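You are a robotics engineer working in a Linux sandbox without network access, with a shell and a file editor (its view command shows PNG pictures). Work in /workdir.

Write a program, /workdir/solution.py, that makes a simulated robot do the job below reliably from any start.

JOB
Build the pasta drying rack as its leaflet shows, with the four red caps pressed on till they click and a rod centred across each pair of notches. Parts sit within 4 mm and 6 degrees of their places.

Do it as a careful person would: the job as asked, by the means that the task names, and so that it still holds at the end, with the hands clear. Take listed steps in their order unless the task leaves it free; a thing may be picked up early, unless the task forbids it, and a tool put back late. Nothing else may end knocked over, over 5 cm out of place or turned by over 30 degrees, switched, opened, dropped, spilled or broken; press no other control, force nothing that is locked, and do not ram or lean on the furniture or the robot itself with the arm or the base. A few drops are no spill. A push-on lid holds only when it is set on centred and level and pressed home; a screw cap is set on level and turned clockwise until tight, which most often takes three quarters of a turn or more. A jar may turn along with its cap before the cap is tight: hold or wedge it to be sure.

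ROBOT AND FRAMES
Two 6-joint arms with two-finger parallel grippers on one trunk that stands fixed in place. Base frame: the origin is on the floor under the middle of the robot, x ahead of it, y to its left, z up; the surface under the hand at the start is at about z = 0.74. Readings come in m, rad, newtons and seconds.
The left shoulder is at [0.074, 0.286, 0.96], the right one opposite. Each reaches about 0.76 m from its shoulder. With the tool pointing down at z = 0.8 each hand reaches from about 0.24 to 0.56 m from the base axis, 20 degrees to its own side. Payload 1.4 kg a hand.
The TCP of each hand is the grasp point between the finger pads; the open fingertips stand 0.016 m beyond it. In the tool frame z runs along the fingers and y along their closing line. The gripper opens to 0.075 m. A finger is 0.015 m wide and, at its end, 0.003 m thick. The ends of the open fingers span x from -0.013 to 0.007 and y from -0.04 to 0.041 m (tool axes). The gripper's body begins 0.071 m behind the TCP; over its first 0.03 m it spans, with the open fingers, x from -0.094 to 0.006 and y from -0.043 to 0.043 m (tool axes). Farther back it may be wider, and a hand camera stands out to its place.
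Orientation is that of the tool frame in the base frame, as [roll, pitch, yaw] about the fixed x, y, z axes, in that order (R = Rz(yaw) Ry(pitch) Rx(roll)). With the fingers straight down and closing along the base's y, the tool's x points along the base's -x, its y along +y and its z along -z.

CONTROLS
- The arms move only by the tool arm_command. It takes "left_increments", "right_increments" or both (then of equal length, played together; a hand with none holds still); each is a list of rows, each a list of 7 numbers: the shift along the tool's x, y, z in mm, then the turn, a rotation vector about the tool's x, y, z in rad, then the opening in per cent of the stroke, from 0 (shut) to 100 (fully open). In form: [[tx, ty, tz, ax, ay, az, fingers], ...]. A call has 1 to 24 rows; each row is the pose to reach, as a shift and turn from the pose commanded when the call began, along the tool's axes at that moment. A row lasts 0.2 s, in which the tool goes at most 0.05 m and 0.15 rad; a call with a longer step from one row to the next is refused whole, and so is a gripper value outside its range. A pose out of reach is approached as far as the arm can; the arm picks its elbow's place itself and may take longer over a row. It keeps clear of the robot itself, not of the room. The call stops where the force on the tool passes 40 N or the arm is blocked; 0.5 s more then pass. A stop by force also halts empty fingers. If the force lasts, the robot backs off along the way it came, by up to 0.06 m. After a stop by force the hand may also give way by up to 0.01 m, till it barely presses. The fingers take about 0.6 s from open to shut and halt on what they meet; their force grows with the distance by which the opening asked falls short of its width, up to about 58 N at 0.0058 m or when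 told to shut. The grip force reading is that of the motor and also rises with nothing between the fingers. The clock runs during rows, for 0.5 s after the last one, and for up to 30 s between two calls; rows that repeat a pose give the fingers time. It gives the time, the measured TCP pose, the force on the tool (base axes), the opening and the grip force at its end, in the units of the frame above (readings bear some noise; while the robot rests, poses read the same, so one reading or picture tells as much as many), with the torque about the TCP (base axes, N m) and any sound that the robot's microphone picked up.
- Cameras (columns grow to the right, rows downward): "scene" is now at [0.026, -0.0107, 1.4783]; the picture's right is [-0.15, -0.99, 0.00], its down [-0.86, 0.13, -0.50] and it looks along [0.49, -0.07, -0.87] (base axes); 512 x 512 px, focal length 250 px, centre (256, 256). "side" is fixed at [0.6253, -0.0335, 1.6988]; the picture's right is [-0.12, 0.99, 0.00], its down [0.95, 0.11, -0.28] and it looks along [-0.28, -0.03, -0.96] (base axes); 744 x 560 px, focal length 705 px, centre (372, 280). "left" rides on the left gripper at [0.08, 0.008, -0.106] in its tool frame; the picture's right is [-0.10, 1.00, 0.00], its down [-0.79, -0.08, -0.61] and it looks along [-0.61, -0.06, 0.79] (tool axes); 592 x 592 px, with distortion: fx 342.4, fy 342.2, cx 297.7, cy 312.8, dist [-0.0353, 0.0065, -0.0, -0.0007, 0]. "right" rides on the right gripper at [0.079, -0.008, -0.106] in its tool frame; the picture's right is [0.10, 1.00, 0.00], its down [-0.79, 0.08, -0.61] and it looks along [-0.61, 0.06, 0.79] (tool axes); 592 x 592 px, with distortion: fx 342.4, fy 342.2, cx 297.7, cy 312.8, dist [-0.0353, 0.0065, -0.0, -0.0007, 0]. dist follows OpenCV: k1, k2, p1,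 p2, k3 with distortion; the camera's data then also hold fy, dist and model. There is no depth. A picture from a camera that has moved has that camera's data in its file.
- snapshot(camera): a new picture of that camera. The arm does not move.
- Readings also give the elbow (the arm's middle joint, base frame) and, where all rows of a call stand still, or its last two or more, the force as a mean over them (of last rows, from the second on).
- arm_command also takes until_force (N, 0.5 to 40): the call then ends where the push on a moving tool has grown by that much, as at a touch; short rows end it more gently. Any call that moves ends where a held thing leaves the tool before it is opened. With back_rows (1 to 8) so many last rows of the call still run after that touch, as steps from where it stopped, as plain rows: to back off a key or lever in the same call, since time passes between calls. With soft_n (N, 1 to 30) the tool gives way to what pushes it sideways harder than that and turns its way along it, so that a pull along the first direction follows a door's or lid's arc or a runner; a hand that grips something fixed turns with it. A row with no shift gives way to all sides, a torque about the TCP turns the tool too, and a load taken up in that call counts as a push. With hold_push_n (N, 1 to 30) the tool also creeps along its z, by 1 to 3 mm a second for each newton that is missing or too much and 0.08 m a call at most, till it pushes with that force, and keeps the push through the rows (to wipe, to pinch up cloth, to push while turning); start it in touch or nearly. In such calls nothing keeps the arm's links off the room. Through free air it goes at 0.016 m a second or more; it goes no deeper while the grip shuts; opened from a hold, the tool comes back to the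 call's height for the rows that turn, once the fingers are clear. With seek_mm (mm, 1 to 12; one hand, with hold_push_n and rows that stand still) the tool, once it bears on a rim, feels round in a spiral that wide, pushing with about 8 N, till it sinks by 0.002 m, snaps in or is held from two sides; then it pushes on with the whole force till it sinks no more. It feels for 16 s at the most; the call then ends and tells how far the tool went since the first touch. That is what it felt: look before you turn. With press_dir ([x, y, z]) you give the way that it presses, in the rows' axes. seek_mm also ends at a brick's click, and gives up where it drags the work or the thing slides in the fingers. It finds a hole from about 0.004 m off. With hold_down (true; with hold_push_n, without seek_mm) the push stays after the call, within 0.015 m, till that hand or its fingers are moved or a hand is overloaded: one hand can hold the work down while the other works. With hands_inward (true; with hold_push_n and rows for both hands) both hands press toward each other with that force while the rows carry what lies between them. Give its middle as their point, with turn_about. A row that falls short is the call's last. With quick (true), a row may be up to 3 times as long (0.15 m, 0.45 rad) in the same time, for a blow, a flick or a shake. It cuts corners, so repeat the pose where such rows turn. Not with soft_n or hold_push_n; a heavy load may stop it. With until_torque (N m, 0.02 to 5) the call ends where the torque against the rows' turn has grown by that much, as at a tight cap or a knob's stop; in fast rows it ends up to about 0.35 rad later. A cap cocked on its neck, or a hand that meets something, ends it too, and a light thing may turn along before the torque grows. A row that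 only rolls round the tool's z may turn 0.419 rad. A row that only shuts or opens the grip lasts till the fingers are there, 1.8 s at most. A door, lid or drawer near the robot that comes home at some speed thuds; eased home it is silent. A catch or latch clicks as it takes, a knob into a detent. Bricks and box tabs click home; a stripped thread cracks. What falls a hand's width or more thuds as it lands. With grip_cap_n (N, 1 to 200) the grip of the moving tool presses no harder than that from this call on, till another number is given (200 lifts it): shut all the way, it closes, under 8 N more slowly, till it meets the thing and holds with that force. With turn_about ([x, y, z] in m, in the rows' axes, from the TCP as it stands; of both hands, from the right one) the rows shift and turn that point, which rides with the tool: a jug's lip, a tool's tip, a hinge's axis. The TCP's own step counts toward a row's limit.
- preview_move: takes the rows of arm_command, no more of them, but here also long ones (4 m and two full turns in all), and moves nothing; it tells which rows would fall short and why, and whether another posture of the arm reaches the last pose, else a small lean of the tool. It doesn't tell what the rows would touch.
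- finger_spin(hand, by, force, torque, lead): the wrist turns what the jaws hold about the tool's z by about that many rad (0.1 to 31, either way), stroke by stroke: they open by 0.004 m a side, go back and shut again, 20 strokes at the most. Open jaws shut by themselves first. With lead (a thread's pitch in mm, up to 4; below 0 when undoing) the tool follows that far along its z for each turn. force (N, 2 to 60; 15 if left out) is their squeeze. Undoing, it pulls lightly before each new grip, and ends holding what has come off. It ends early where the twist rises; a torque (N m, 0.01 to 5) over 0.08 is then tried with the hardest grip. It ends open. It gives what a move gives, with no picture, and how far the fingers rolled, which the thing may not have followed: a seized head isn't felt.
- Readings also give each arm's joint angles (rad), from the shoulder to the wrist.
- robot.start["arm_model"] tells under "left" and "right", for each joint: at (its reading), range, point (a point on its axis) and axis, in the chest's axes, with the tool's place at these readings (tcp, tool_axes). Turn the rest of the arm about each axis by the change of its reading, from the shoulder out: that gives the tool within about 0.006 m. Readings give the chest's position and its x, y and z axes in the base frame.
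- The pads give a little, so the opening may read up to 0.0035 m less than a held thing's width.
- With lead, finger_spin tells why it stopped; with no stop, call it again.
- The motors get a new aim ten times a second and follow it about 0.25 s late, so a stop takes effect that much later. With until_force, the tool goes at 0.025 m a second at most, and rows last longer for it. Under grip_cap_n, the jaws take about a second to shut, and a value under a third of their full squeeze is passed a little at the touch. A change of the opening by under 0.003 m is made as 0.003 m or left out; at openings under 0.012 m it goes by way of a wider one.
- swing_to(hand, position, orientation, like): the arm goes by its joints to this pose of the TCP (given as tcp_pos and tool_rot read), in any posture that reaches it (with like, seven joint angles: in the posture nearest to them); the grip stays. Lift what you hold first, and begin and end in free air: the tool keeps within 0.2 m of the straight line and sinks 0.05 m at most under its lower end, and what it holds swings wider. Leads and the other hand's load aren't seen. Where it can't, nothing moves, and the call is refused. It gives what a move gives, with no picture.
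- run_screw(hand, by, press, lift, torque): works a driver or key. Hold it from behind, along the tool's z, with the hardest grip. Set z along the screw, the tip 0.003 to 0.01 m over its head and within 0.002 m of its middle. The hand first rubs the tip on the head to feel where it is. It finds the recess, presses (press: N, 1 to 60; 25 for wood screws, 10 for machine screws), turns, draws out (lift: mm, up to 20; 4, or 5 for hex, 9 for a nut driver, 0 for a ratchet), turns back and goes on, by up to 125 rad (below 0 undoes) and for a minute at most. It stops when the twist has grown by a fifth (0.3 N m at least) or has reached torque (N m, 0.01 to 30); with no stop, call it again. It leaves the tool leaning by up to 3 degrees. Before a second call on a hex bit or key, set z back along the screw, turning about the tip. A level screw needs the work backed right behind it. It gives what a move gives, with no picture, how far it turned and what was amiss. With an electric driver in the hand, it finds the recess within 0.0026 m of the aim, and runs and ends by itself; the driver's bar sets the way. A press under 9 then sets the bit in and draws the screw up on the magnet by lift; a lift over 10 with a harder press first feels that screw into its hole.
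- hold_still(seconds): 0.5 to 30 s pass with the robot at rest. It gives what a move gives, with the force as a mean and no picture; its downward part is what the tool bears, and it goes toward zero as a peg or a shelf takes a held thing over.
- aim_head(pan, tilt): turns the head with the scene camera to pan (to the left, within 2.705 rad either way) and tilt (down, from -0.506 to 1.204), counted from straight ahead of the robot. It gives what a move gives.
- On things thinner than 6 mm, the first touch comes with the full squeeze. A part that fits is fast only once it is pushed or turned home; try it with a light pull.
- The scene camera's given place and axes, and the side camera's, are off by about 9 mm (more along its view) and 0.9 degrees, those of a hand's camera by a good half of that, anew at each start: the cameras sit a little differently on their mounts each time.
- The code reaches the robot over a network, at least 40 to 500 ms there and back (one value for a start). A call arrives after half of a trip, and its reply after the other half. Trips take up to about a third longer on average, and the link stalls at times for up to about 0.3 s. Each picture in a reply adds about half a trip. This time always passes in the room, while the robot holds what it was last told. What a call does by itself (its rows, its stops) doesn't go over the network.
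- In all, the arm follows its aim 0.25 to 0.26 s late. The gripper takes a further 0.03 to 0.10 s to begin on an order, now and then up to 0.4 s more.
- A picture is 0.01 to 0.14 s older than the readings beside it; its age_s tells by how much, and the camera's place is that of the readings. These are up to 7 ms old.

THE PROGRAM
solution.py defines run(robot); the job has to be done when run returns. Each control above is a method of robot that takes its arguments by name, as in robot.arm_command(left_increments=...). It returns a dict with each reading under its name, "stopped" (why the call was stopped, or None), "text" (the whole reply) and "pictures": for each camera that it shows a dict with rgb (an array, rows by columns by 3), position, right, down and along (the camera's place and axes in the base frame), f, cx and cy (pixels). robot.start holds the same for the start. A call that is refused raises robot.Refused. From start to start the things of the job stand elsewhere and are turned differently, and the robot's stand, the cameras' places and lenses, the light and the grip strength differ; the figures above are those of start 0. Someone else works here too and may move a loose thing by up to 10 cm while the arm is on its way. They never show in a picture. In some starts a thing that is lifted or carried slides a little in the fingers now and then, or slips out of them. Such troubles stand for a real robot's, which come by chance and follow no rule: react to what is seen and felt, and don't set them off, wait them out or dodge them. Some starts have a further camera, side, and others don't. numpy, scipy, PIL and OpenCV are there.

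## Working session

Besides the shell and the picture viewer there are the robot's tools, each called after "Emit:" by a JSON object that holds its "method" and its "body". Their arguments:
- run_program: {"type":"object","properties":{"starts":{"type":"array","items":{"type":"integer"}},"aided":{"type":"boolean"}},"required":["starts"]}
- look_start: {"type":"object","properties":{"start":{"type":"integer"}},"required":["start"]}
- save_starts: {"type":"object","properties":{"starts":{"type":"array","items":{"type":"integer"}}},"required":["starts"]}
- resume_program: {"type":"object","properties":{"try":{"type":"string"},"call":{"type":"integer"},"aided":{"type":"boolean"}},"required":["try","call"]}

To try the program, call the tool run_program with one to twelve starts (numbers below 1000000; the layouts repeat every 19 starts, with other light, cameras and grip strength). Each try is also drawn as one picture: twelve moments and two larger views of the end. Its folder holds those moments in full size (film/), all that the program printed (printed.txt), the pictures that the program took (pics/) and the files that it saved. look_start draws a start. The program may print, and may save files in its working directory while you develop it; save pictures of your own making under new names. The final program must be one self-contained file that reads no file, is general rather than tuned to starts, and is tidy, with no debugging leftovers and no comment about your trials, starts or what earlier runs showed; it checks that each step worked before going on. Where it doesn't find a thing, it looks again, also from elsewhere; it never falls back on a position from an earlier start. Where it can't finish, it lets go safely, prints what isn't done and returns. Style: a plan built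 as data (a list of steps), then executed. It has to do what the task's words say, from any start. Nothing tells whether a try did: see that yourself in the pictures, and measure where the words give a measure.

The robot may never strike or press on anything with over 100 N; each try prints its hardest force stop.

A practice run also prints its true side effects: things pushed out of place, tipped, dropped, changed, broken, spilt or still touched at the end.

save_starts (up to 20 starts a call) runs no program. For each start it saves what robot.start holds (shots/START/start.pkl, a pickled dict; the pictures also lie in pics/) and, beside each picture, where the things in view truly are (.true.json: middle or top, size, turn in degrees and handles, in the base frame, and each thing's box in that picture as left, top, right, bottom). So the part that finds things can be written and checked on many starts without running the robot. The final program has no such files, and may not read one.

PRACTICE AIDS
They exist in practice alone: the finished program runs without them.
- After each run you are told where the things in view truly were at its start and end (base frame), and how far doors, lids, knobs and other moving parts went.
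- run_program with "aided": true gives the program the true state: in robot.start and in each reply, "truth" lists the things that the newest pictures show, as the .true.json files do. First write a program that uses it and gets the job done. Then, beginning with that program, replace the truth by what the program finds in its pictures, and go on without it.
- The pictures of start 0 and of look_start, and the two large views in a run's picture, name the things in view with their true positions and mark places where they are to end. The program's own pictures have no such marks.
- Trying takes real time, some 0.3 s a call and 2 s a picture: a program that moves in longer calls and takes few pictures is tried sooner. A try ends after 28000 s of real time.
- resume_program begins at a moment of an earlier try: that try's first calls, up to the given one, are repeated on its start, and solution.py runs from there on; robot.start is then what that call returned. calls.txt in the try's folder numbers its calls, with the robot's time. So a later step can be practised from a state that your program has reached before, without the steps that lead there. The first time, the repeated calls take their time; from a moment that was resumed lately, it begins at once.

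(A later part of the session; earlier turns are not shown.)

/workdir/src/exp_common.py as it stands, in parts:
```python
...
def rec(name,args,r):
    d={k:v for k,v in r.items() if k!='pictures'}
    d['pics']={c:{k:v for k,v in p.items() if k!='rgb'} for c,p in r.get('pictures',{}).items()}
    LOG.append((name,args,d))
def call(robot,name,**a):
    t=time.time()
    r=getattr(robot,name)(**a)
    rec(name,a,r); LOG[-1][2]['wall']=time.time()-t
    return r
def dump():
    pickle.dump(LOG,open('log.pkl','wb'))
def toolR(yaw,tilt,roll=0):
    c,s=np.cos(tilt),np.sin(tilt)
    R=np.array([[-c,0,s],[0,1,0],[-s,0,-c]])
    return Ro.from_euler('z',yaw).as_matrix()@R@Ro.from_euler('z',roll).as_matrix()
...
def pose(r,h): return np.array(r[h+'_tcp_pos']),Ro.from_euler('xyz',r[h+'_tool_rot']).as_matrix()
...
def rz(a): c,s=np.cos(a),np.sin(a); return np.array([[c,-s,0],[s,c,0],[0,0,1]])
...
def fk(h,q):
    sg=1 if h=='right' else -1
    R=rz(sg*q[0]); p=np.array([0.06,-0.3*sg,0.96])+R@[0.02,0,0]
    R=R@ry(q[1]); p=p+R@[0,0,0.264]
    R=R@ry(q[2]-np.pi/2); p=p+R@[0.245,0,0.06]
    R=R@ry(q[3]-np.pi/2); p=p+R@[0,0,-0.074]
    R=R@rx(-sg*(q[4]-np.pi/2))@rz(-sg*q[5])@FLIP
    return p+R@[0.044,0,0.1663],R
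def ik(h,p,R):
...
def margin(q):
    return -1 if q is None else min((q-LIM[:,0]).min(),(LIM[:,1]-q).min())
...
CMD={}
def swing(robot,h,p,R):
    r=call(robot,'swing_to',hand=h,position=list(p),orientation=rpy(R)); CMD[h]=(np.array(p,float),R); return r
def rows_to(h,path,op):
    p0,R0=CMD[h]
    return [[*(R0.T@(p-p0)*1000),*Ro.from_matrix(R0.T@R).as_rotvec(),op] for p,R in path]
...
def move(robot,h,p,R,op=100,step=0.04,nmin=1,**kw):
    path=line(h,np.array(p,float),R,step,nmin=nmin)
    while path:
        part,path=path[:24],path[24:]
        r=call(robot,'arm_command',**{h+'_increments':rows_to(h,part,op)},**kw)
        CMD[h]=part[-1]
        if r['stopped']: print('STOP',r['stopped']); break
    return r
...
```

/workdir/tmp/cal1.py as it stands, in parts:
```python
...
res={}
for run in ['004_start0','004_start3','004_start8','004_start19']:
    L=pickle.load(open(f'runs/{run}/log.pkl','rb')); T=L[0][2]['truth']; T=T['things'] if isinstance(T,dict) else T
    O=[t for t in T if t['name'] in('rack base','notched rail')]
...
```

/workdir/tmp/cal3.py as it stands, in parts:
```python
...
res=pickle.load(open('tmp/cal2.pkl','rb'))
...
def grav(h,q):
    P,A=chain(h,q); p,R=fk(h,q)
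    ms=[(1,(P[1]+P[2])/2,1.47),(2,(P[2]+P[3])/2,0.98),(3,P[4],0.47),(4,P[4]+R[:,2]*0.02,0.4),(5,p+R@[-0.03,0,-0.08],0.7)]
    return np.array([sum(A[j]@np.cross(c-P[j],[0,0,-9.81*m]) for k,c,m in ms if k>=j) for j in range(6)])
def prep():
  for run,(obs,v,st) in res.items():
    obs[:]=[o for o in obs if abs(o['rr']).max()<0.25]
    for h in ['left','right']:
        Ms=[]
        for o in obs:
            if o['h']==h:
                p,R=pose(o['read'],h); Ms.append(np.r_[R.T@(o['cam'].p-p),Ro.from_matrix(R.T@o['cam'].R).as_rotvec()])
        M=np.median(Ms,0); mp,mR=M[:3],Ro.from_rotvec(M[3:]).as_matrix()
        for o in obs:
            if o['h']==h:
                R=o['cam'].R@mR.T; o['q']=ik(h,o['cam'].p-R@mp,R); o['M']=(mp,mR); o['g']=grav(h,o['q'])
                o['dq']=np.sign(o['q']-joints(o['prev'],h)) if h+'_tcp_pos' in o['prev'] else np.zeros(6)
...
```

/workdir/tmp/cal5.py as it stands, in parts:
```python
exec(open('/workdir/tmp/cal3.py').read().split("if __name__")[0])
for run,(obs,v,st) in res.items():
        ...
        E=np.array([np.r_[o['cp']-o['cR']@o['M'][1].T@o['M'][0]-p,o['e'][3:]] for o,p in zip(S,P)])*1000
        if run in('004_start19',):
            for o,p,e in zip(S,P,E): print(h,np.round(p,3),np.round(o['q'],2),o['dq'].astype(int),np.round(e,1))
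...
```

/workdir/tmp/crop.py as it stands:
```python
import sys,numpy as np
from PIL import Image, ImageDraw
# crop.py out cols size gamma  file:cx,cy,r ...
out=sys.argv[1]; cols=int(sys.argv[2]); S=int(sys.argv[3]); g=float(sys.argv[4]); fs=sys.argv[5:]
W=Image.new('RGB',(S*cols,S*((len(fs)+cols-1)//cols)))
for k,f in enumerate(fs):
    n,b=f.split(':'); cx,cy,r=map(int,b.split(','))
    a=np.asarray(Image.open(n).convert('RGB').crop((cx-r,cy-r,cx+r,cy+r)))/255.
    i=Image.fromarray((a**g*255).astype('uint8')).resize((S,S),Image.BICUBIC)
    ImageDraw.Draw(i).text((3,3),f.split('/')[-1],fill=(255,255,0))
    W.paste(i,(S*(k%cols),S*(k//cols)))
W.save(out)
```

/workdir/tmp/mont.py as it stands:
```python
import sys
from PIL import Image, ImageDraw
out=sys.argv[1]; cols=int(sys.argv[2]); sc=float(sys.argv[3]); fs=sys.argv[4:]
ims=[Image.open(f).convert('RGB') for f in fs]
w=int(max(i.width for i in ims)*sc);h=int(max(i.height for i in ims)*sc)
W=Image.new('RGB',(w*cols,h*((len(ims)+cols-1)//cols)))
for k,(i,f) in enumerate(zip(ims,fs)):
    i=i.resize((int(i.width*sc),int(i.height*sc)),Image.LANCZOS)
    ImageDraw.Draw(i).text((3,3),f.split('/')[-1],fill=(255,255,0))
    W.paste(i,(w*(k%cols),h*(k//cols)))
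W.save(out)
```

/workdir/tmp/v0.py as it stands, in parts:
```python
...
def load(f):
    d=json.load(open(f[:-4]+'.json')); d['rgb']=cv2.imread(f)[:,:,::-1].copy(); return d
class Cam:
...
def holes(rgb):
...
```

```bash
cd /workdir
cat > tmp/reach.py <<'E'
exec(open('/workdir/src/exp_common.py').read())
import json,glob
def things(s):
    th={}
    for f in glob.glob(f'/workdir/shots/{s}/pics/*.true.json'):
        for t in json.load(open(f))['things']: th[(t['name'],tuple(t['centre']))]=t
    return list(th.values())
def ok(h,p,R):
    q=ik(h,np.array(p),R); return margin(q)>0.05 and q[2]>0.55
def mint(h,p,yaw=None):
    sg=1 if h=='right' else -1
    if yaw is None: yaw=np.arctan2(p[1]+0.3*sg,p[0]-0.06)
    for t in range(0,90):
        if ok(h,p,toolR(yaw,np.radians(t))): return t
    return 99
if __name__=='__main__':
  for s in range(19):
    T=things(s); b=[t for t in T if t['name']=='rack base'][0]; a=np.radians(b['yaw']+90); B=lambda x,y,z: np.r_[b['centre'][:2],0]+rz(a)@[x,y,z]
    H=[(0.052,0.11),(0.052,-0.11),(-0.052,0.11),(-0.052,-0.11)]
    print(s,'post',[mint('right',B(x,y,0.915)) for x,y in H],'capR',[mint('right',B(x,y,0.97)) for x,y in H],'capL',[mint('left',B(x,y,0.97)) for x,y in H[::2]],
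      'rail',[mint(h,B(0.052,0,0.985),a) for h in('right','left')],'rodL',[mint('left',B(-0.02,y,0.96),a) for y in (0.075,0.045,0.015,-0.015,-0.045,-0.075)],'rodR',[mint('right',B(-0.02,y,0.96),a) for y in (0.075,0.015,-0.075)])
E
python3 tmp/reach.py; python3 - <<'E'
import pickle,numpy as np
from scipy.spatial.transform import Rotation as Ro
for s in range(19):
    st=pickle.load(open(f'/workdir/shots/{s}/start.pkl','rb')); o=[]
    for h in('left','right'):
        c=st['pictures'][h]; R=Ro.from_euler('xyz',st[h+'_tool_rot']).as_matrix()
        o+=[np.round(R.T@(c['position']-st[h+'_tcp_pos'])*1000),np.round(R.T@c['along'],2),c['f'],c['cy'],c['rgb'].shape[:2]]
    print(s,*o,st['pictures']['scene']['f'],st['pictures']['scene']['rgb'].shape[:2])
E
```

```text
0 post [28, 5, 10, 0] capR [33, 12, 16, 0] capL [22, 6] rail [24, 44] rodL [13, 18, 24, 31, 39, 47] rodR [17, 8, 2]
1 post [36, 14, 18, 0] capR [41, 20, 24, 3] capL [34, 14] rail [33, 54] rodL [25, 30, 35, 41, 47, 54] rodR [27, 16, 8]
2 post [29, 7, 11, 0] capR [34, 13, 17, 0] capL [25, 8] rail [25, 48] rodL [17, 22, 29, 36, 43, 51] rodR [18, 9, 3]
3 post [38, 6, 24, 0] capR [43, 13, 29, 0] capL [28, 8] rail [34, 40] rodL [14, 17, 20, 24, 28, 33] rodR [36, 19, 5]
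4 post [27, 5, 10, 0] capR [33, 11, 16, 0] capL [24, 7] rail [24, 47] rodL [15, 21, 27, 34, 41, 50] rodR [16, 8, 2]
5 post [36, 8, 20, 0] capR [41, 15, 26, 1] capL [25, 7] rail [32, 41] rodL [13, 17, 21, 26, 32, 38] rodR [29, 16, 5]
6 post [27, 6, 9, 0] capR [33, 13, 15, 0] capL [28, 10] rail [24, 52] rodL [21, 27, 33, 40, 48, 56] rodR [15, 8, 2]
7 post [16, 0, 0, 0] capR [22, 4, 7, 0] capL [16, 3] rail [12, 42] rodL [9, 14, 21, 29, 39, 49] rodR [5, 0, 0]
8 post [27, 15, 7, 0] capR [33, 21, 13, 3] capL [39, 22] rail [27, 72] rodL [39, 46, 54, 63, 72, 82] rodR [15, 10, 6]
9 post [33, 7, 17, 0] capR [38, 13, 23, 0] capL [19, 4] rail [29, 38] rodL [9, 12, 17, 23, 30, 37] rodR [25, 13, 4]
10 post [30, 4, 14, 0] capR [35, 11, 20, 0] capL [12, 0] rail [26, 31] rodL [4, 7, 11, 15, 23, 31] rodR [21, 10, 1]
11 post [30, 7, 12, 0] capR [35, 13, 19, 0] capL [29, 10] rail [26, 50] rodL [20, 25, 31, 37, 44, 52] rodR [19, 10, 3]
12 post [28, 3, 11, 0] capR [33, 10, 18, 0] capL [14, 1] rail [23, 35] rodL [6, 9, 14, 20, 28, 36] rodR [18, 8, 1]
13 post [33, 11, 15, 0] capR [38, 17, 21, 1] capL [32, 12] rail [30, 53] rodL [23, 28, 34, 40, 47, 54] rodR [23, 13, 5]
14 post [34, 9, 18, 0] capR [40, 16, 24, 1] capL [18, 3] rail [31, 37] rodL [8, 11, 16, 22, 29, 36] rodR [26, 14, 5]
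15 post [29, 9, 11, 0] capR [35, 15, 17, 0] capL [28, 10] rail [26, 51] rodL [20, 26, 32, 39, 47, 55] rodR [18, 10, 4]
16 post [22, 6, 3, 0] capR [28, 13, 10, 0] capL [33, 16] rail [20, 64] rodL [31, 38, 46, 55, 64, 73] rodR [10, 5, 2]
17 post [33, 13, 14, 0] capR [38, 20, 20, 2] capL [28, 10] rail [30, 52] rodL [21, 26, 33, 40, 48, 56] rodR [22, 13, 7]
18 post [35, 16, 17, 0] capR [40, 22, 23, 4] capL [33, 14] rail [33, 56] rodL [26, 31, 37, 44, 51, 59] rodR [25, 16, 8]
0 [  80.    7. -107.] [-0.61 -0.06  0.79] 342.4 312.8 (592, 592) [  80.   -8. -106.] [-0.61  0.06  0.79] 342.4 312.8 (592, 592) 249.5 (512, 512)
1 [  79.    7. -107.] [-0.61 -0.06  0.79] 342.4 312.8 (592, 592) [  80.   -9. -106.] [-0.61  0.06  0.79] 342.4 312.8 (592, 592) 209.4 (512, 512)
2 [  80.    7. -107.] [-0.61 -0.06  0.79] 342.4 312.8 (592, 592) [  80.   -8. -106.] [-0.61  0.06  0.79] 342.4 312.8 (592, 592) 231.2 (512, 512)
3 [  79.    9. -107.] [-0.61 -0.06  0.79] 342.4 312.8 (592, 592) [  79.   -8. -105.] [-0.61  0.06  0.79] 342.4 312.8 (592, 592) 245.6 (512, 512)
4 [  79.    7. -107.] [-0.61 -0.06  0.79] 342.4 312.8 (592, 592) [  80.   -8. -106.] [-0.61  0.06  0.79] 342.4 312.8 (592, 592) 242.1 (512, 512)
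5 [  79.    7. -107.] [-0.61 -0.06  0.79] 342.4 312.8 (592, 592) [  80.   -8. -105.] [-0.61  0.06  0.79] 342.4 312.8 (592, 592) 215.1 (512, 512)
6 [  79.    8. -107.] [-0.61 -0.06  0.79] 342.4 312.8 (592, 592) [  79.   -8. -106.] [-0.61  0.06  0.79] 342.4 312.8 (592, 592) 254.6 (512, 512)
7 [  79.    9. -107.] [-0.61 -0.06  0.79] 342.4 312.8 (592, 592) [  79.   -8. -106.] [-0.61  0.06  0.79] 342.4 312.8 (592, 592) 215.9 (512, 512)
8 [  79.    7. -107.] [-0.61 -0.06  0.79] 342.4 312.8 (592, 592) [  80.   -8. -106.] [-0.61  0.06  0.79] 342.4 312.8 (592, 592) 217.0 (512, 512)
9 [  79.    9. -107.] [-0.61 -0.06  0.79] 342.4 312.8 (592, 592) [  79.   -8. -106.] [-0.61  0.06  0.79] 342.4 312.8 (592, 592) 193.8 (512, 512)
10 [  80.    7. -107.] [-0.61 -0.06  0.79] 342.4 312.8 (592, 592) [  80.   -8. -106.] [-0.61  0.06  0.79] 342.4 312.8 (592, 592) 198.5 (512, 512)
11 [  79.    7. -107.] [-0.61 -0.06  0.79] 342.4 312.8 (592, 592) [  80.   -8. -106.] [-0.61  0.06  0.79] 342.4 312.8 (592, 592) 246.7 (512, 512)
12 [  80.    8. -107.] [-0.61 -0.06  0.79] 342.4 312.8 (592, 592) [  79.   -7. -105.] [-0.61  0.06  0.79] 342.4 312.8 (592, 592) 265.0 (512, 512)
13 [  79.    8. -107.] [-0.61 -0.06  0.79] 342.4 312.8 (592, 592) [  79.   -8. -106.] [-0.61  0.06  0.79] 342.4 312.8 (592, 592) 207.5 (512, 512)
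14 [  79.    8. -107.] [-0.61 -0.06  0.79] 342.4 312.8 (592, 592) [  79.   -8. -105.] [-0.61  0.06  0.79] 342.4 312.8 (592, 592) 225.6 (512, 512)
15 [  79.    8. -107.] [-0.61 -0.06  0.79] 342.4 312.8 (592, 592) [  79.   -8. -105.] [-0.61  0.06  0.79] 342.4 312.8 (592, 592) 197.7 (512, 512)
16 [  82.    8. -106.] [-0.61 -0.06  0.79] 342.4 312.8 (592, 592) [  79.   -7. -105.] [-0.61  0.06  0.79] 342.4 312.8 (592, 592) 262.9 (512, 512)
17 [  80.    8. -106.] [-0.61 -0.06  0.79] 342.4 312.8 (592, 592) [  79.   -7. -106.] [-0.61  0.06  0.79] 342.4 312.8 (592, 592) 222.8 (512, 512)
18 [  79.    8. -107.] [-0.61 -0.06  0.79] 342.4 312.8 (592, 592) [  79.   -8. -105.] [-0.61  0.06  0.79] 342.4 312.8 (592, 592) 199.3 (512, 512)
```

```bash
cd /workdir; cat > tmp/fr.py <<'E'
exec(open('/workdir/tmp/cal3.py').read().split("def prep")[0])
import matplotlib; matplotlib.use('Agg'); import matplotlib.pyplot as plt
fig,ax=plt.subplots(2,6,figsize=(20,7))
for run,col in zip(['004_start0','004_start3','004_start8','004_start19'],'rgbk'):
    L=pickle.load(open(f'runs/{run}/log.pkl','rb')); C={}
    for n,a,r in L:
        if n=='swing_to': C[a['hand']]=(np.array(a['position']),Ro.from_euler('xyz',a['orientation']).as_matrix())
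        if n=='arm_command':
            h='left' if 'left_increments' in a else 'right'; p,R=C[h]; rows=[[0]*7]+a[h+'_increments']
            P=[(p+R@np.array(w[:3])/1000,R@Ro.from_rotvec(w[3:6]).as_matrix()) for w in rows[-2:]]; C[h]=P[1]
            q0,q1=ik(h,*P[0]),ik(h,*P[1]); e=q1-ik(h,*pose(r,h)); g=grav(h,q1)
            if q0 is None: continue
            for j in range(6):
                ax[0,j].plot(q1[j]-q0[j],e[j],col+('o' if h=='left' else 'x'),ms=4); ax[1,j].plot(g[j],e[j],col+('o' if h=='left' else 'x'),ms=4)
for a in ax.ravel(): a.grid()
plt.tight_layout(); plt.savefig('tmp/m.png',dpi=80)
E
python3 tmp/fr.py
```

```text
Traceback (most recent call last):
  File "/workdir/tmp/fr.py", line 2, in <module>
    import matplotlib; matplotlib.use('Agg'); import matplotlib.pyplot as plt
    ^^^^^^^^^^^^^^^^^
ModuleNotFoundError: No module named 'matplotlib'
```

View /workdir/tmp/m.png

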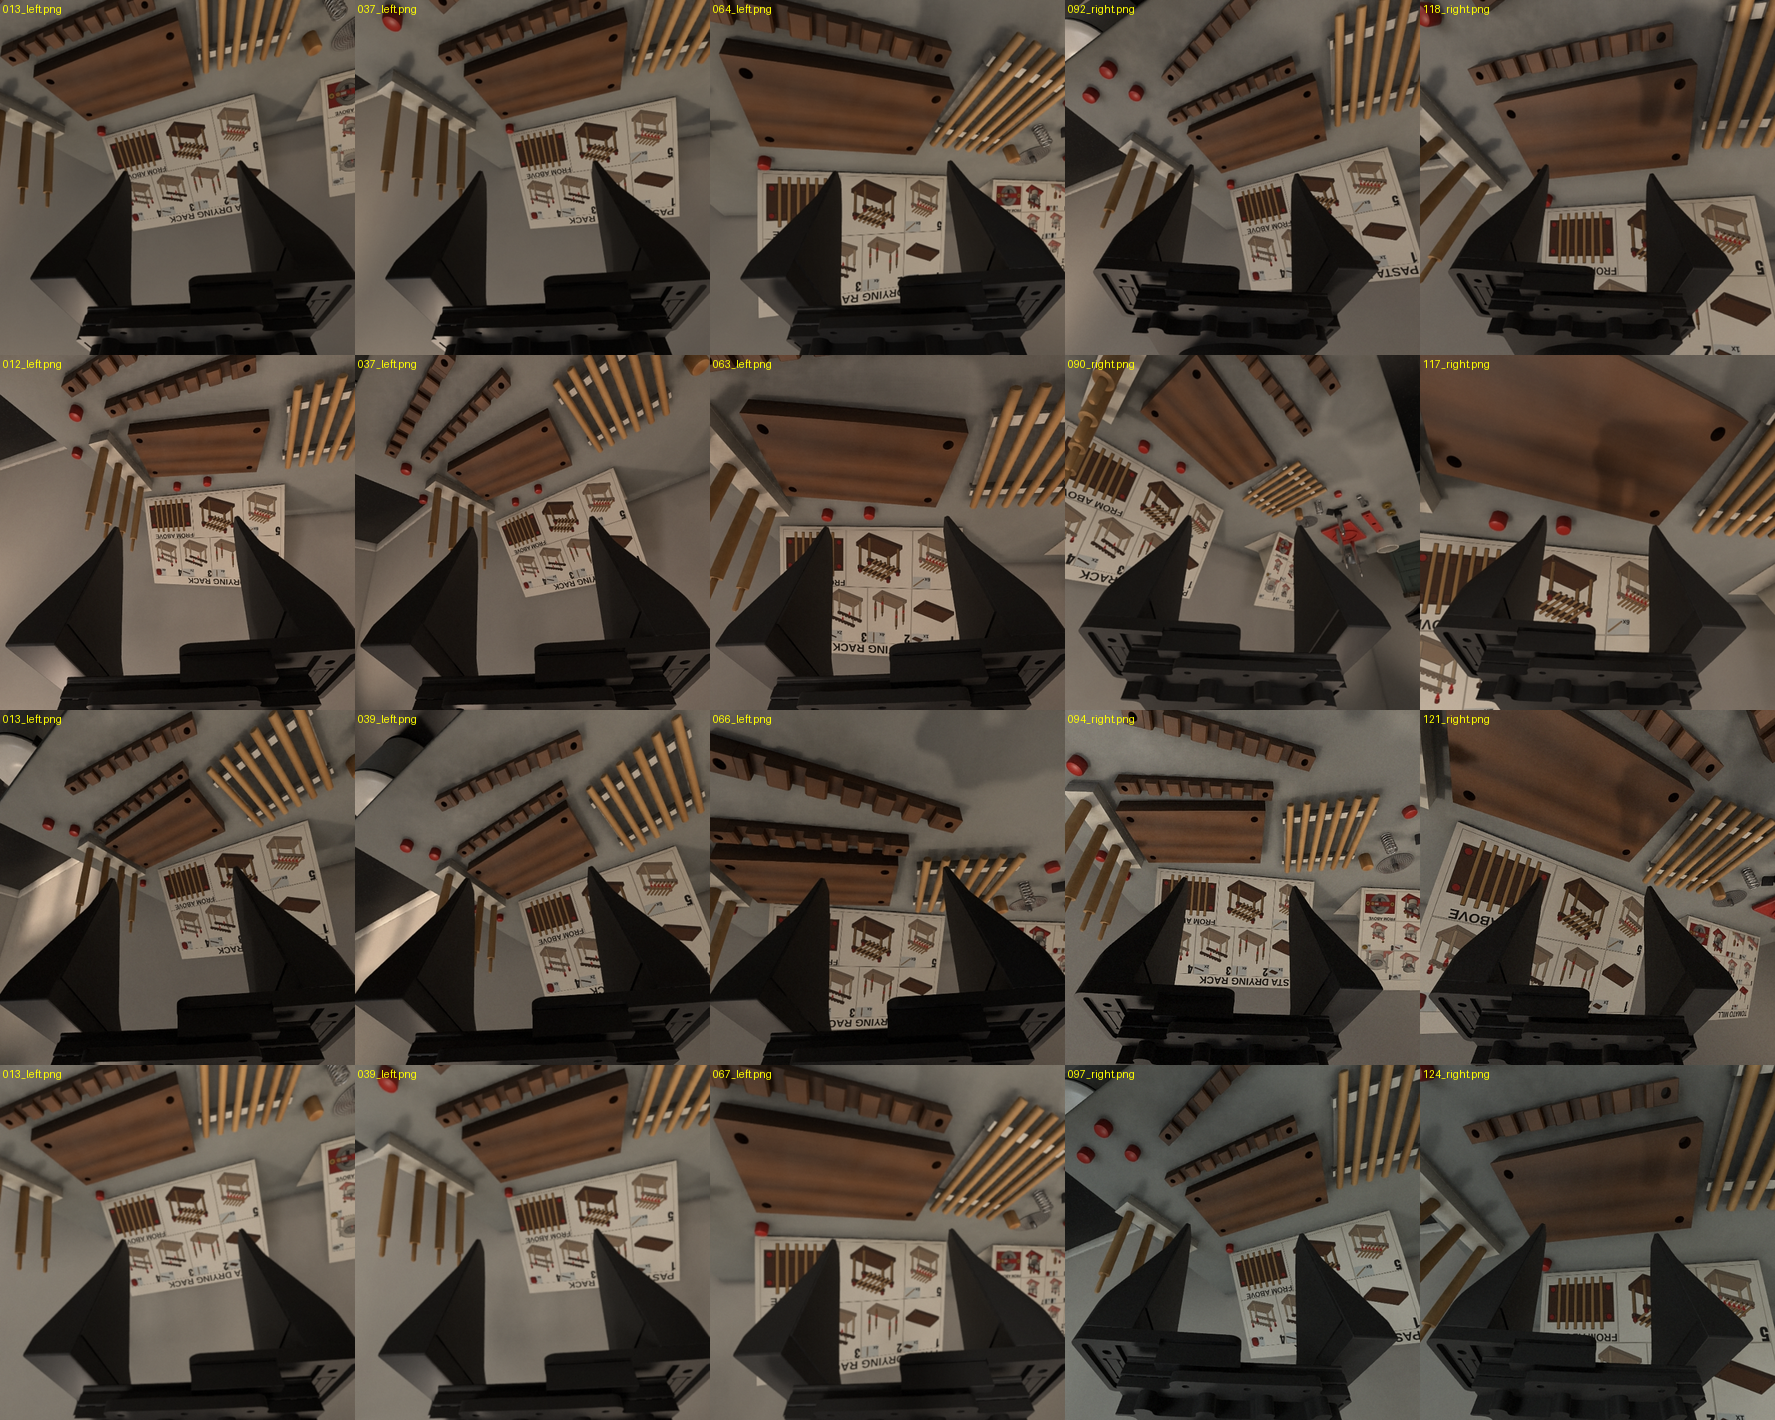

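```bash
cd /workdir; cat > tmp/fr.py <<'E'
exec(open('/workdir/tmp/cal3.py').read().split("def prep")[0])
for run in ['004_start0','004_start3','004_start8','004_start19']:
    L=pickle.load(open(f'runs/{run}/log.pkl','rb')); C={}; D={'left':[],'right':[]}
    for n,a,r in L:
        if n=='swing_to': C[a['hand']]=(np.array(a['position']),Ro.from_euler('xyz',a['orientation']).as_matrix())
        if n=='arm_command':
            h='left' if 'left_increments' in a else 'right'; p,R=C[h]; rows=[[0]*7]+a[h+'_increments']
            P=[(p+R@np.array(w[:3])/1000,R@Ro.from_rotvec(w[3:6]).as_matrix()) for w in rows[-2:]]; C[h]=P[1]
            q0,q1=ik(h,*P[0]),ik(h,*P[1])
            if q0 is None: continue
            D[h].append((q1-q0,q1-ik(h,*pose(r,h)),grav(h,q1)))
    for h in D:
        d,e,g=map(np.array,zip(*D[h])); o=[]
        for j in range(6):
            m=abs(d[:,j])>0.015; a,b=e[m&(d[:,j]>0),j]*1000,e[m&(d[:,j]<0),j]*1000
            o.append(f"{a.mean():5.1f}({a.std():.1f})/{b.mean():5.1f}({b.std():.1f})")
        print(run[4:],h[0],*o,sep=' | ')
E
python3 tmp/fr.py
```

```text
start0 | l |   4.3(2.8)/ -2.7(2.3) |  11.6(3.0)/-14.6(3.2) |   9.3(2.8)/-11.2(5.3) |   9.9(3.6)/ -8.7(3.6) |  11.5(4.1)/-10.4(1.6) |   9.1(2.8)/ -7.5(1.8)
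start0 | r |   2.0(1.3)/ -2.6(2.6) |  13.2(3.5)/-11.2(3.8) |   7.5(5.1)/-13.7(5.8) |  10.9(4.5)/ -9.8(3.7) |   8.2(1.6)/ -6.7(3.4) |   7.0(2.3)/ -6.0(3.1)
start3 | l |   4.6(3.0)/ -5.4(3.2) |  13.6(6.0)/-12.1(2.8) |   7.4(6.5)/-15.1(8.6) |  10.0(6.8)/ -8.4(6.0) |   7.4(3.4)/ -9.5(2.7) |   9.1(3.5)/ -9.6(3.5)
start3 | r |   4.9(2.2)/ -4.6(3.8) |  13.4(5.6)/-14.1(6.4) |   7.0(7.8)/-14.6(8.1) |  10.8(3.9)/ -7.2(7.0) |  12.0(2.6)/-11.3(2.5) |   8.1(4.4)/ -9.7(2.5)Traceback (most recent call last):
  File "/workdir/tmp/fr.py", line 11, in <module>
    D[h].append((q1-q0,q1-ik(h,*pose(r,h)),grav(h,q1)))
                 ~~^~~
TypeError: unsupported operand type(s) for -: 'NoneType' and 'float'
```

```bash
cd /workdir; cat > tmp/e3.py <<'E'
BAND=np.array([0.005,0.014,0.013,0.011,0.010,0.008])
def jrows(robot,h,qs,op=100,**kw):
    path=[fk(h,q) for q in qs]
    r=call(robot,'arm_command',**{h+'_increments':rows_to(h,path,op)},**kw); CMD[h]=path[-1]; return r
def run(robot):
    rec('start',{},robot.start); h='right'; rng=np.random.default_rng(1)
    p,R=pose(robot.start,'left'); swing(robot,'left',[p[0],p[1],1.02],toolR(0,0.15)); move(robot,'left',[0.25,0.45,1.02],toolR(0,0.15))
    p,R=pose(robot.start,h); swing(robot,h,[p[0],p[1],1.02],toolR(0,0.15))
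    move(robot,h,[0.35,-0.05,1.02],toolR(0.4,0.4))
    def rep(tag,r,qt):
        P,Q=pose(r,h); q=ik(h,P,Q); pt,Rt=fk(h,qt); tip=(P+Q@Rt.T@[0,0,-0.14])-(pt+[0,0,-0.14])
        print(tag,np.round((qt-q)*1000,1),np.round((P-pt)*1000,1),np.round(tip*1000,1)); return q
    for p0,R0 in [([0.5,0.0,0.93],toolR(0.55,0.55)),([0.42,-0.12,0.93],toolR(0.4,0.3))]:
        r=move(robot,h,p0,R0); q=ik(h,*pose(r,h))
        for mode in ['d1','d2','d1s','ff']:
            for k in range(3):
                qt=ik(h,np.array(p0)+rng.normal(0,0.002,3),R0); S=np.array([1,1,-1,1,-1,1])
                if mode=='d1': r=jrows(robot,h,[qt+S*BAND*a*(-1)**i for i,a in enumerate(np.linspace(3.5,0.5,23))]+[qt])
                if mode=='d1s': r=jrows(robot,h,[qt+S*BAND*a*(-1)**i for i,a in enumerate(np.linspace(2.4,0.8,11))]+[qt])
                if mode=='d2': r=jrows(robot,h,[qt+S*BAND*a*(-1)**(i//2) for i,a in enumerate(np.linspace(2.0,0.6,22))]+[qt])
                if mode=='ff':
                    c=qt+np.where(abs(qt-q)>0.001,np.sign(qt-q)*BAND*0.8,0)
                    for it in range(4):
                        r=jrows(robot,h,[c,c]); q0=q; q=rep('  ff%d'%it,r,qt); e=qt-q
                        same=np.sign(e)==np.sign(c-q)
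                        c=np.where(abs(e)<0.0008,q+(c-q)*0.6,np.where(same&(abs(c-q)>0.5*BAND),c+e+np.sign(e)*0.0005,qt+np.sign(e)*BAND*0.8))
                    continue
                q=rep(mode,r,qt)
        r=call(robot,'hold_still',seconds=3); rep('still',r,qt)
    dump()
E
cat src/exp_common.py tmp/e3.py > solution.py
```

```text
(no output)
```

Emit:
{"method": "run_program", "body": {"starts": [3]}}

```text
start 3: the program ran to its end; ended at 121 s after 50 calls; force stops 0; side effects: none; picture: runs/005_start3/film.png
truly, at the start (base frame, m): rack base middle [0.474, -0.029, 0.754], turned -101.0 degrees; rack post middle [0.402, -0.215, 0.848], turned -92.0 degrees; rack post middle [0.453, -0.217, 0.848], turned -92.0 degrees; rack post middle [0.505, -0.219, 0.848], turned -92.0 degrees; rack post middle [0.557, -0.221, 0.848], turned -92.0 degrees; notched rail middle [0.337, -0.03, 0.751], turned -91.0 degrees; notched rail middle [0.272, -0.068, 0.751], turned -86.0 degrees; drying rod middle [0.485, 0.284, 0.758], turned -89.0 degrees; drying rod middle [0.485, 0.257, 0.758], turned -89.0 degrees; drying rod middle [0.485, 0.23, 0.758], turned -89.0 degrees; drying rod middle [0.485, 0.203, 0.758], turned -89.0 degrees; drying rod middle [0.486, 0.176, 0.758], turned -89.0 degrees; drying rod middle [0.486, 0.149, 0.758], turned -89.0 degrees; post cap middle [0.323, -0.218, 0.75], turned -2.0 degrees; post cap middle [0.405, -0.304, 0.75], turned 142.0 degrees; post cap middle [0.603, -0.131, 0.75], turned 162.0 degrees
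truly, at the end (base frame, m): rack base middle [0.474, -0.029, 0.754], turned -101.0 degrees; rack post middle [0.402, -0.215, 0.848], turned -92.0 degrees; rack post middle [0.453, -0.217, 0.848], turned -92.0 degrees; rack post middle [0.505, -0.219, 0.848], turned -92.0 degrees; rack post middle [0.557, -0.221, 0.848], turned -92.0 degrees; notched rail middle [0.337, -0.03, 0.751], turned -91.0 degrees; notched rail middle [0.272, -0.068, 0.751], turned -86.0 degrees; drying rod middle [0.485, 0.284, 0.758], turned -89.0 degrees; drying rod middle [0.485, 0.257, 0.758], turned -89.0 degrees; drying rod middle [0.485, 0.23, 0.758], turned -89.0 degrees; drying rod middle [0.485, 0.203, 0.758], turned -89.0 degrees; drying rod middle [0.486, 0.176, 0.758], turned -89.0 degrees; drying rod middle [0.486, 0.149, 0.758], turned -89.0 degrees; post cap middle [0.323, -0.218, 0.75], turned -2.0 degrees; post cap middle [0.405, -0.304, 0.75], turned 142.0 degrees; post cap middle [0.603, -0.131, 0.75], turned 162.0 degrees
11.8 -13.2  10.4   0.8  -0.4] [-1.1  1.   2.5] [-0.1  1.8  2.5]
  ff1 [  3.2  -7.1   8.2 -10.    2.4   0.4] [ 0.2 -1.4 -1.7] [-0.9 -1.9 -1.7]
  ff2 [-2.3 -4.5 -0.9  5.2 -4.  -0.6] [ 0.3  1.  -2.1] [ 0.6  0.6 -2.1]
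  ff3 [ 3.  -4.  -0.5 -0.5  0.6 -0.5] [ 0.5 -1.4 -2.2] [-0.1 -1.7 -2.2]
  ff0 [-1.8  7.3 -7.7  0.4 -0.6  1.6] [-1.6 -0.2  1.2] [-1.5 -0.3  1.2]
  ff1 [ 1.  -2.7  5.6 -2.9 -0.9 -2.1] [ 0.8 -0.2  0.3] [ 0.7 -0.1  0.3]
  ff2 [-0.  -0.6 -8.1  4.8  2.6  2.9] [-0.8 -0.2 -2.6] [-1.3 -0.4 -2.6]
  ff3 [-3.3 -0.2  0.4 -2.4 -3.3  0.2] [-1.   0.7 -0.1] [-1.   0.2 -0.1]
  ff0 [ 1.1  6.5 -5.7 -0.8  2.4 -2. ] [-1.  -0.8  1.4] [-1.2 -0.4  1.4]
  ff1 [-1.8 -2.4 -2.1  0.5 -2.   2.2] [-0.7  0.2 -1.9] [-0.9 -0.5 -1.9]
  ff2 [ 3.1 -1.1  1.5  1.7  1.3 -3.6] [ 1.3 -0.7  0.1] [ 1.3 -0.2  0.1]
  ff3 [ -1.3   1.6 -11.8   3.3  -0.1   1.8] [-1.9 -0.6 -2.9] [-2.6 -1.3 -2.9]
still [ -1.4   2.  -12.5   3.5  -0.1   1.7] [-2.  -0.6 -2.9] [-2.7 -1.3 -2.9]
d1 [ 0.7  3.3 -5.4  1.2  1.1 -1.6] [-1.  -0.5 -0.2] [-1.2 -0.4 -0.2]
d1 [ 0.3 -2.8 -1.6 -0.5  1.4  1.7] [-0.6 -0.2 -1.5] [-1.3 -0.4 -1.5]
d1 [-1.4 -2.5  2.8 -5.3  0.9  0.1] [-0.9  0.4 -0.3] [-1.5  0.2 -0.3]
d2 [-2.8 -2.8  1.6 -2.  -2.9 -5.1] [-0.5  0.7 -0.7] [-0.8  0.4 -0.7]
d2 [-0.5 -5.7 -2.3  0.1  1.4  0.9] [-0.9  0.  -2.8] [-1.9 -0.3 -2.8]
d2 [-0.5 -1.9 -6.1  0.9 -1.1 -0.1] [-1.4 -0.7 -2.4] [-2.2 -1.2 -2.4]
d1s [-3.3 -0.9 -7.2  1.  -1.4 -0.8] [-2.1  0.2 -2.3] [-2.9 -0.3 -2.3]
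d1s [ 1.  -4.4 -3.   5.3 -2.3  0.6] [ 0.6 -0.6 -2.4] [ 0.5 -1.  -2.4]
d1s [ 1.8 -0.3 -8.9  5.2  1.2  1.3] [-0.8 -1.  -2.4] [-1.4 -1.2 -2.4]
  ff0 [ 1.2 -4.5 -1.1  4.6  1.3 -1.1] [ 0.7  0.1 -1.9] [ 0.5  0.2 -1.9]
  ff1 [-1.4 -2.2  1.7 -4.7 -2.3  3. ] [-0.7 -0.3 -0.5] [-1.1 -1.  -0.5]
  ff2 [ 2.1  4.6 -8.6 10.  -0.8  0.7] [ 0.6 -0.8 -0.4] [ 1.4 -0.5 -0.4]
  ff3 [-0.9  1.5 -3.6  2.1  0.6  0.6] [-0.6  0.2 -0.4] [-0.6  0.3 -0.4]
  ff0 [ 1.2 -0.6  1.5  1.1 -1.8 -0.1] [ 0.9 -0.4  0.2] [ 1.3 -0.5  0.2]
  ff1 [-2.5  1.2 -3.5 -2.7 -0.4 -1. ] [-1.9  0.2 -0.6] [-2.5 -0.1 -0.6]
  ff2 [ 0.8  0.4  0.8  0.8 -0.4  4.2] [ 0.6 -0.3  0.4] [ 1.  -0.4  0.4]
  ff3 [-0.2 -0.4 -8.8  6.  -1.3 -3.5] [-0.9 -0.4 -2.4] [-1.2 -0.6 -2.4]
  ff0 [-1.5  0.8 -2.7 -5.   0.5  1.9] [-2.  -0.3 -0.6] [-2.9 -0.8 -0.6]
  ff1 [ 2.8  0.8 -0.4  6.7  0.9 -0.5] [ 1.8 -0.1  0.4] [2.6 0.4 0.4]
  ff2 [-1.6  0.2 -0.9 -4.7 -5.8 -2. ] [-1.1 -0.8 -0.3] [-1.5 -1.8 -0.3]
  ff3 [ 2.1 -0.2  0.4 -0.9  4.1  1.6] [-0.  -0.2 -0. ] [-0.3  0.1 -0. ]
still [ 2.  -0.1  0.9 -0.5  4.1  1.6] [ 0.2 -0.1  0.2] [0.  0.3 0.2]
```

```bash
cd /workdir; cat $(ls -d runs/*start3 | tail -1)/printed.txt | sed 's/  */ /g' | head -40
```

```text
d1 [ 1.6 -4.5 -0.9 0.4 1.5 2.6] [ 0.2 -0.7 -2.6] [-0.4 -1.2 -2.6]
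d1 [ 2. -6.6 -2.4 0.2 2.9 2.8] [-0.2 -1. -4.2] [-1.3 -1.6 -4.2]
d1 [ 0. -2.6 -2.4 -0. 0.1 0.4] [-0.5 -0.4 -2.1] [-1.1 -0.8 -2.1]
d2 [ 2.5 4.4 -13.3 9. 2.1 -0.8] [-0.2 -1.3 -1.5] [-0.3 -1. -1.5]
d2 [ 0.5 -3.8 5.6 -7.8 -0.3 -0.1] [-0.3 -0.6 -0.7] [-1. -1.1 -0.7]
d2 [-1.1 0.7 -3.6 4.8 -1.3 -1.2] [ 0. 0.5 -0.4] [ 0.3 0.6 -0.4]
d1s [ 2.3 -4. 2.3 -3.3 1.2 -1.1] [ 0.3 -1. -1.5] [-0.4 -1.2 -1.5]
d1s [ 1.3 -1.8 -8.9 3.7 1.4 0.5] [-0.7 -1.1 -3.6] [-1.6 -1.5 -3.6]
d1s [-0.3 -4.7 -2.4 -2. -2.6 -2.5] [-0.9 -0.8 -3.4] [-1.9 -1.6 -3.3]
 ff0 [ -2.4 11.8 -13.2 10.4 0.8 -0.4] [-1.1 1. 2.5] [-0.1 1.8 2.5]
 ff1 [ 3.2 -7.1 8.2 -10. 2.4 0.4] [ 0.2 -1.4 -1.7] [-0.9 -1.9 -1.7]
 ff2 [-2.3 -4.5 -0.9 5.2 -4. -0.6] [ 0.3 1. -2.1] [ 0.6 0.6 -2.1]
 ff3 [ 3. -4. -0.5 -0.5 0.6 -0.5] [ 0.5 -1.4 -2.2] [-0.1 -1.7 -2.2]
 ff0 [-1.8 7.3 -7.7 0.4 -0.6 1.6] [-1.6 -0.2 1.2] [-1.5 -0.3 1.2]
 ff1 [ 1. -2.7 5.6 -2.9 -0.9 -2.1] [ 0.8 -0.2 0.3] [ 0.7 -0.1 0.3]
 ff2 [-0. -0.6 -8.1 4.8 2.6 2.9] [-0.8 -0.2 -2.6] [-1.3 -0.4 -2.6]
 ff3 [-3.3 -0.2 0.4 -2.4 -3.3 0.2] [-1. 0.7 -0.1] [-1. 0.2 -0.1]
 ff0 [ 1.1 6.5 -5.7 -0.8 2.4 -2. ] [-1. -0.8 1.4] [-1.2 -0.4 1.4]
 ff1 [-1.8 -2.4 -2.1 0.5 -2. 2.2] [-0.7 0.2 -1.9] [-0.9 -0.5 -1.9]
 ff2 [ 3.1 -1.1 1.5 1.7 1.3 -3.6] [ 1.3 -0.7 0.1] [ 1.3 -0.2 0.1]
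 ff3 [ -1.3 1.6 -11.8 3.3 -0.1 1.8] [-1.9 -0.6 -2.9] [-2.6 -1.3 -2.9]
still [ -1.4 2. -12.5 3.5 -0.1 1.7] [-2. -0.6 -2.9] [-2.7 -1.3 -2.9]
d1 [ 0.7 3.3 -5.4 1.2 1.1 -1.6] [-1. -0.5 -0.2] [-1.2 -0.4 -0.2]
d1 [ 0.3 -2.8 -1.6 -0.5 1.4 1.7] [-0.6 -0.2 -1.5] [-1.3 -0.4 -1.5]
d1 [-1.4 -2.5 2.8 -5.3 0.9 0.1] [-0.9 0.4 -0.3] [-1.5 0.2 -0.3]
d2 [-2.8 -2.8 1.6 -2. -2.9 -5.1] [-0.5 0.7 -0.7] [-0.8 0.4 -0.7]
d2 [-0.5 -5.7 -2.3 0.1 1.4 0.9] [-0.9 0. -2.8] [-1.9 -0.3 -2.8]
d2 [-0.5 -1.9 -6.1 0.9 -1.1 -0.1] [-1.4 -0.7 -2.4] [-2.2 -1.2 -2.4]
d1s [-3.3 -0.9 -7.2 1. -1.4 -0.8] [-2.1 0.2 -2.3] [-2.9 -0.3 -2.3]
d1s [ 1. -4.4 -3. 5.3 -2.3 0.6] [ 0.6 -0.6 -2.4] [ 0.5 -1. -2.4]
d1s [ 1.8 -0.3 -8.9 5.2 1.2 1.3] [-0.8 -1. -2.4] [-1.4 -1.2 -2.4]
 ff0 [ 1.2 -4.5 -1.1 4.6 1.3 -1.1] [ 0.7 0.1 -1.9] [ 0.5 0.2 -1.9]
 ff1 [-1.4 -2.2 1.7 -4.7 -2.3 3. ] [-0.7 -0.3 -0.5] [-1.1 -1. -0.5]
 ff2 [ 2.1 4.6 -8.6 10. -0.8 0.7] [ 0.6 -0.8 -0.4] [ 1.4 -0.5 -0.4]
 ff3 [-0.9 1.5 -3.6 2.1 0.6 0.6] [-0.6 0.2 -0.4] [-0.6 0.3 -0.4]
 ff0 [ 1.2 -0.6 1.5 1.1 -1.8 -0.1] [ 0.9 -0.4 0.2] [ 1.3 -0.5 0.2]
 ff1 [-2.5 1.2 -3.5 -2.7 -0.4 -1. ] [-1.9 0.2 -0.6] [-2.5 -0.1 -0.6]
 ff2 [ 0.8 0.4 0.8 0.8 -0.4 4.2] [ 0.6 -0.3 0.4] [ 1. -0.4 0.4]
 ff3 [-0.2 -0.4 -8.8 6. -1.3 -3.5] [-0.9 -0.4 -2.4] [-1.2 -0.6 -2.4]
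 ff0 [-1.5 0.8 -2.7 -5. 0.5 1.9] [-2. -0.3 -0.6] [-2.9 -0.8 -0.6]
```

```bash
cd /workdir; cat > tmp/t.py <<'E'
exec(open('/workdir/tmp/cal3.py').read().split("def prep")[0])
for run,(obs,v,st) in res.items():
    for h in ['left','right']:
        Ms=[]
        for o in obs:
            if o['h']==h:
                p,R=pose(o['read'],h); Ms.append(np.r_[R.T@(o['cam'].p-p),Ro.from_matrix(R.T@o['cam'].R).as_rotvec()])
        print(h,np.round(np.median(Ms,0),5).tolist(),np.std(Ms,0)*1000)
        c=Cam({**st['pics'][h],'rgb':None}); p,R=pose(st,h); print('     start',np.r_[R.T@(c.p-p),Ro.from_matrix(R.T@c.R).as_rotvec()])
E
python3 tmp/t.py
```

```text
left [0.07953, 0.00728, -0.10672, -0.49805, -0.54705, 1.60245] [0.2323 0.2405 0.2119 1.3214 1.1512 0.7555]
     start [ 0.0799  0.0073 -0.1066 -0.4984 -0.5476  1.6033]
right [0.07995, -0.00759, -0.10572, -0.53504, -0.48415, 1.41604] [0.1992 0.2469 0.2559 1.1801 1.1558 0.9958]
     start [ 0.0798 -0.0077 -0.1056 -0.5345 -0.484   1.416 ]
left [0.07941, 0.00857, -0.1069, -0.49742, -0.54799, 1.6024] [0.3279 0.2637 0.193  0.9704 1.0263 1.0991]
     start [ 0.0795  0.0085 -0.1067 -0.4986 -0.5479  1.601 ]
right [0.0795, -0.00791, -0.1052, -0.53456, -0.48495, 1.41527] [0.3348 0.3191 0.261  1.2771 1.2484 0.6529]
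     start [ 0.0792 -0.0078 -0.1051 -0.5347 -0.4839  1.4153]
left [0.07873, 0.00736, -0.1065, -0.49679, -0.54643, 1.60311] [0.1989 0.3487 0.2262 1.1832 1.2939 0.9352]
     start [ 0.0787  0.007  -0.107  -0.4974 -0.5455  1.6032]
right [0.07988, -0.00818, -0.10558, -0.53471, -0.48243, 1.41638] [0.2757 0.2907 0.1905 1.094  1.3125 1.052 ]
     start [ 0.0798 -0.0082 -0.1056 -0.5348 -0.4824  1.4153]
left [0.07918, 0.00714, -0.10668, -0.49576, -0.54653, 1.60101] [0.2069 0.2935 0.267  1.0298 0.9012 0.8202]
     start [ 0.0792  0.0071 -0.107  -0.4956 -0.5458  1.6017]
right [0.08007, -0.00775, -0.10565, -0.53366, -0.48252, 1.41467] [0.2891 0.3081 0.2056 0.8263 1.1802 0.6717]
     start [ 0.0801 -0.0078 -0.1054 -0.5337 -0.4825  1.4146]
```

```bash
cd /workdir; cat > tmp/t.py <<'E'
exec(open('/workdir/tmp/v0.py').read())
rows=[]
for run in ['004_start0','004_start8']:
  row=[]
  for h in['left','right']:
    fs=sorted(glob.glob(f'runs/{run}/pics/*_{h}.png'))[1:9]
    m=np.max([cv2.imread(f) for f in fs],0)
    row.append(cv2.resize(m[240:400,150:450],None,fx=3,fy=3,interpolation=cv2.INTER_CUBIC))
  rows.append(np.hstack(row))
cv2.imwrite('tmp/m.png',(255*(np.vstack(rows)/255)**0.6).astype('uint8'))
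E
python3 tmp/t.py
```

```text
(no output)
```

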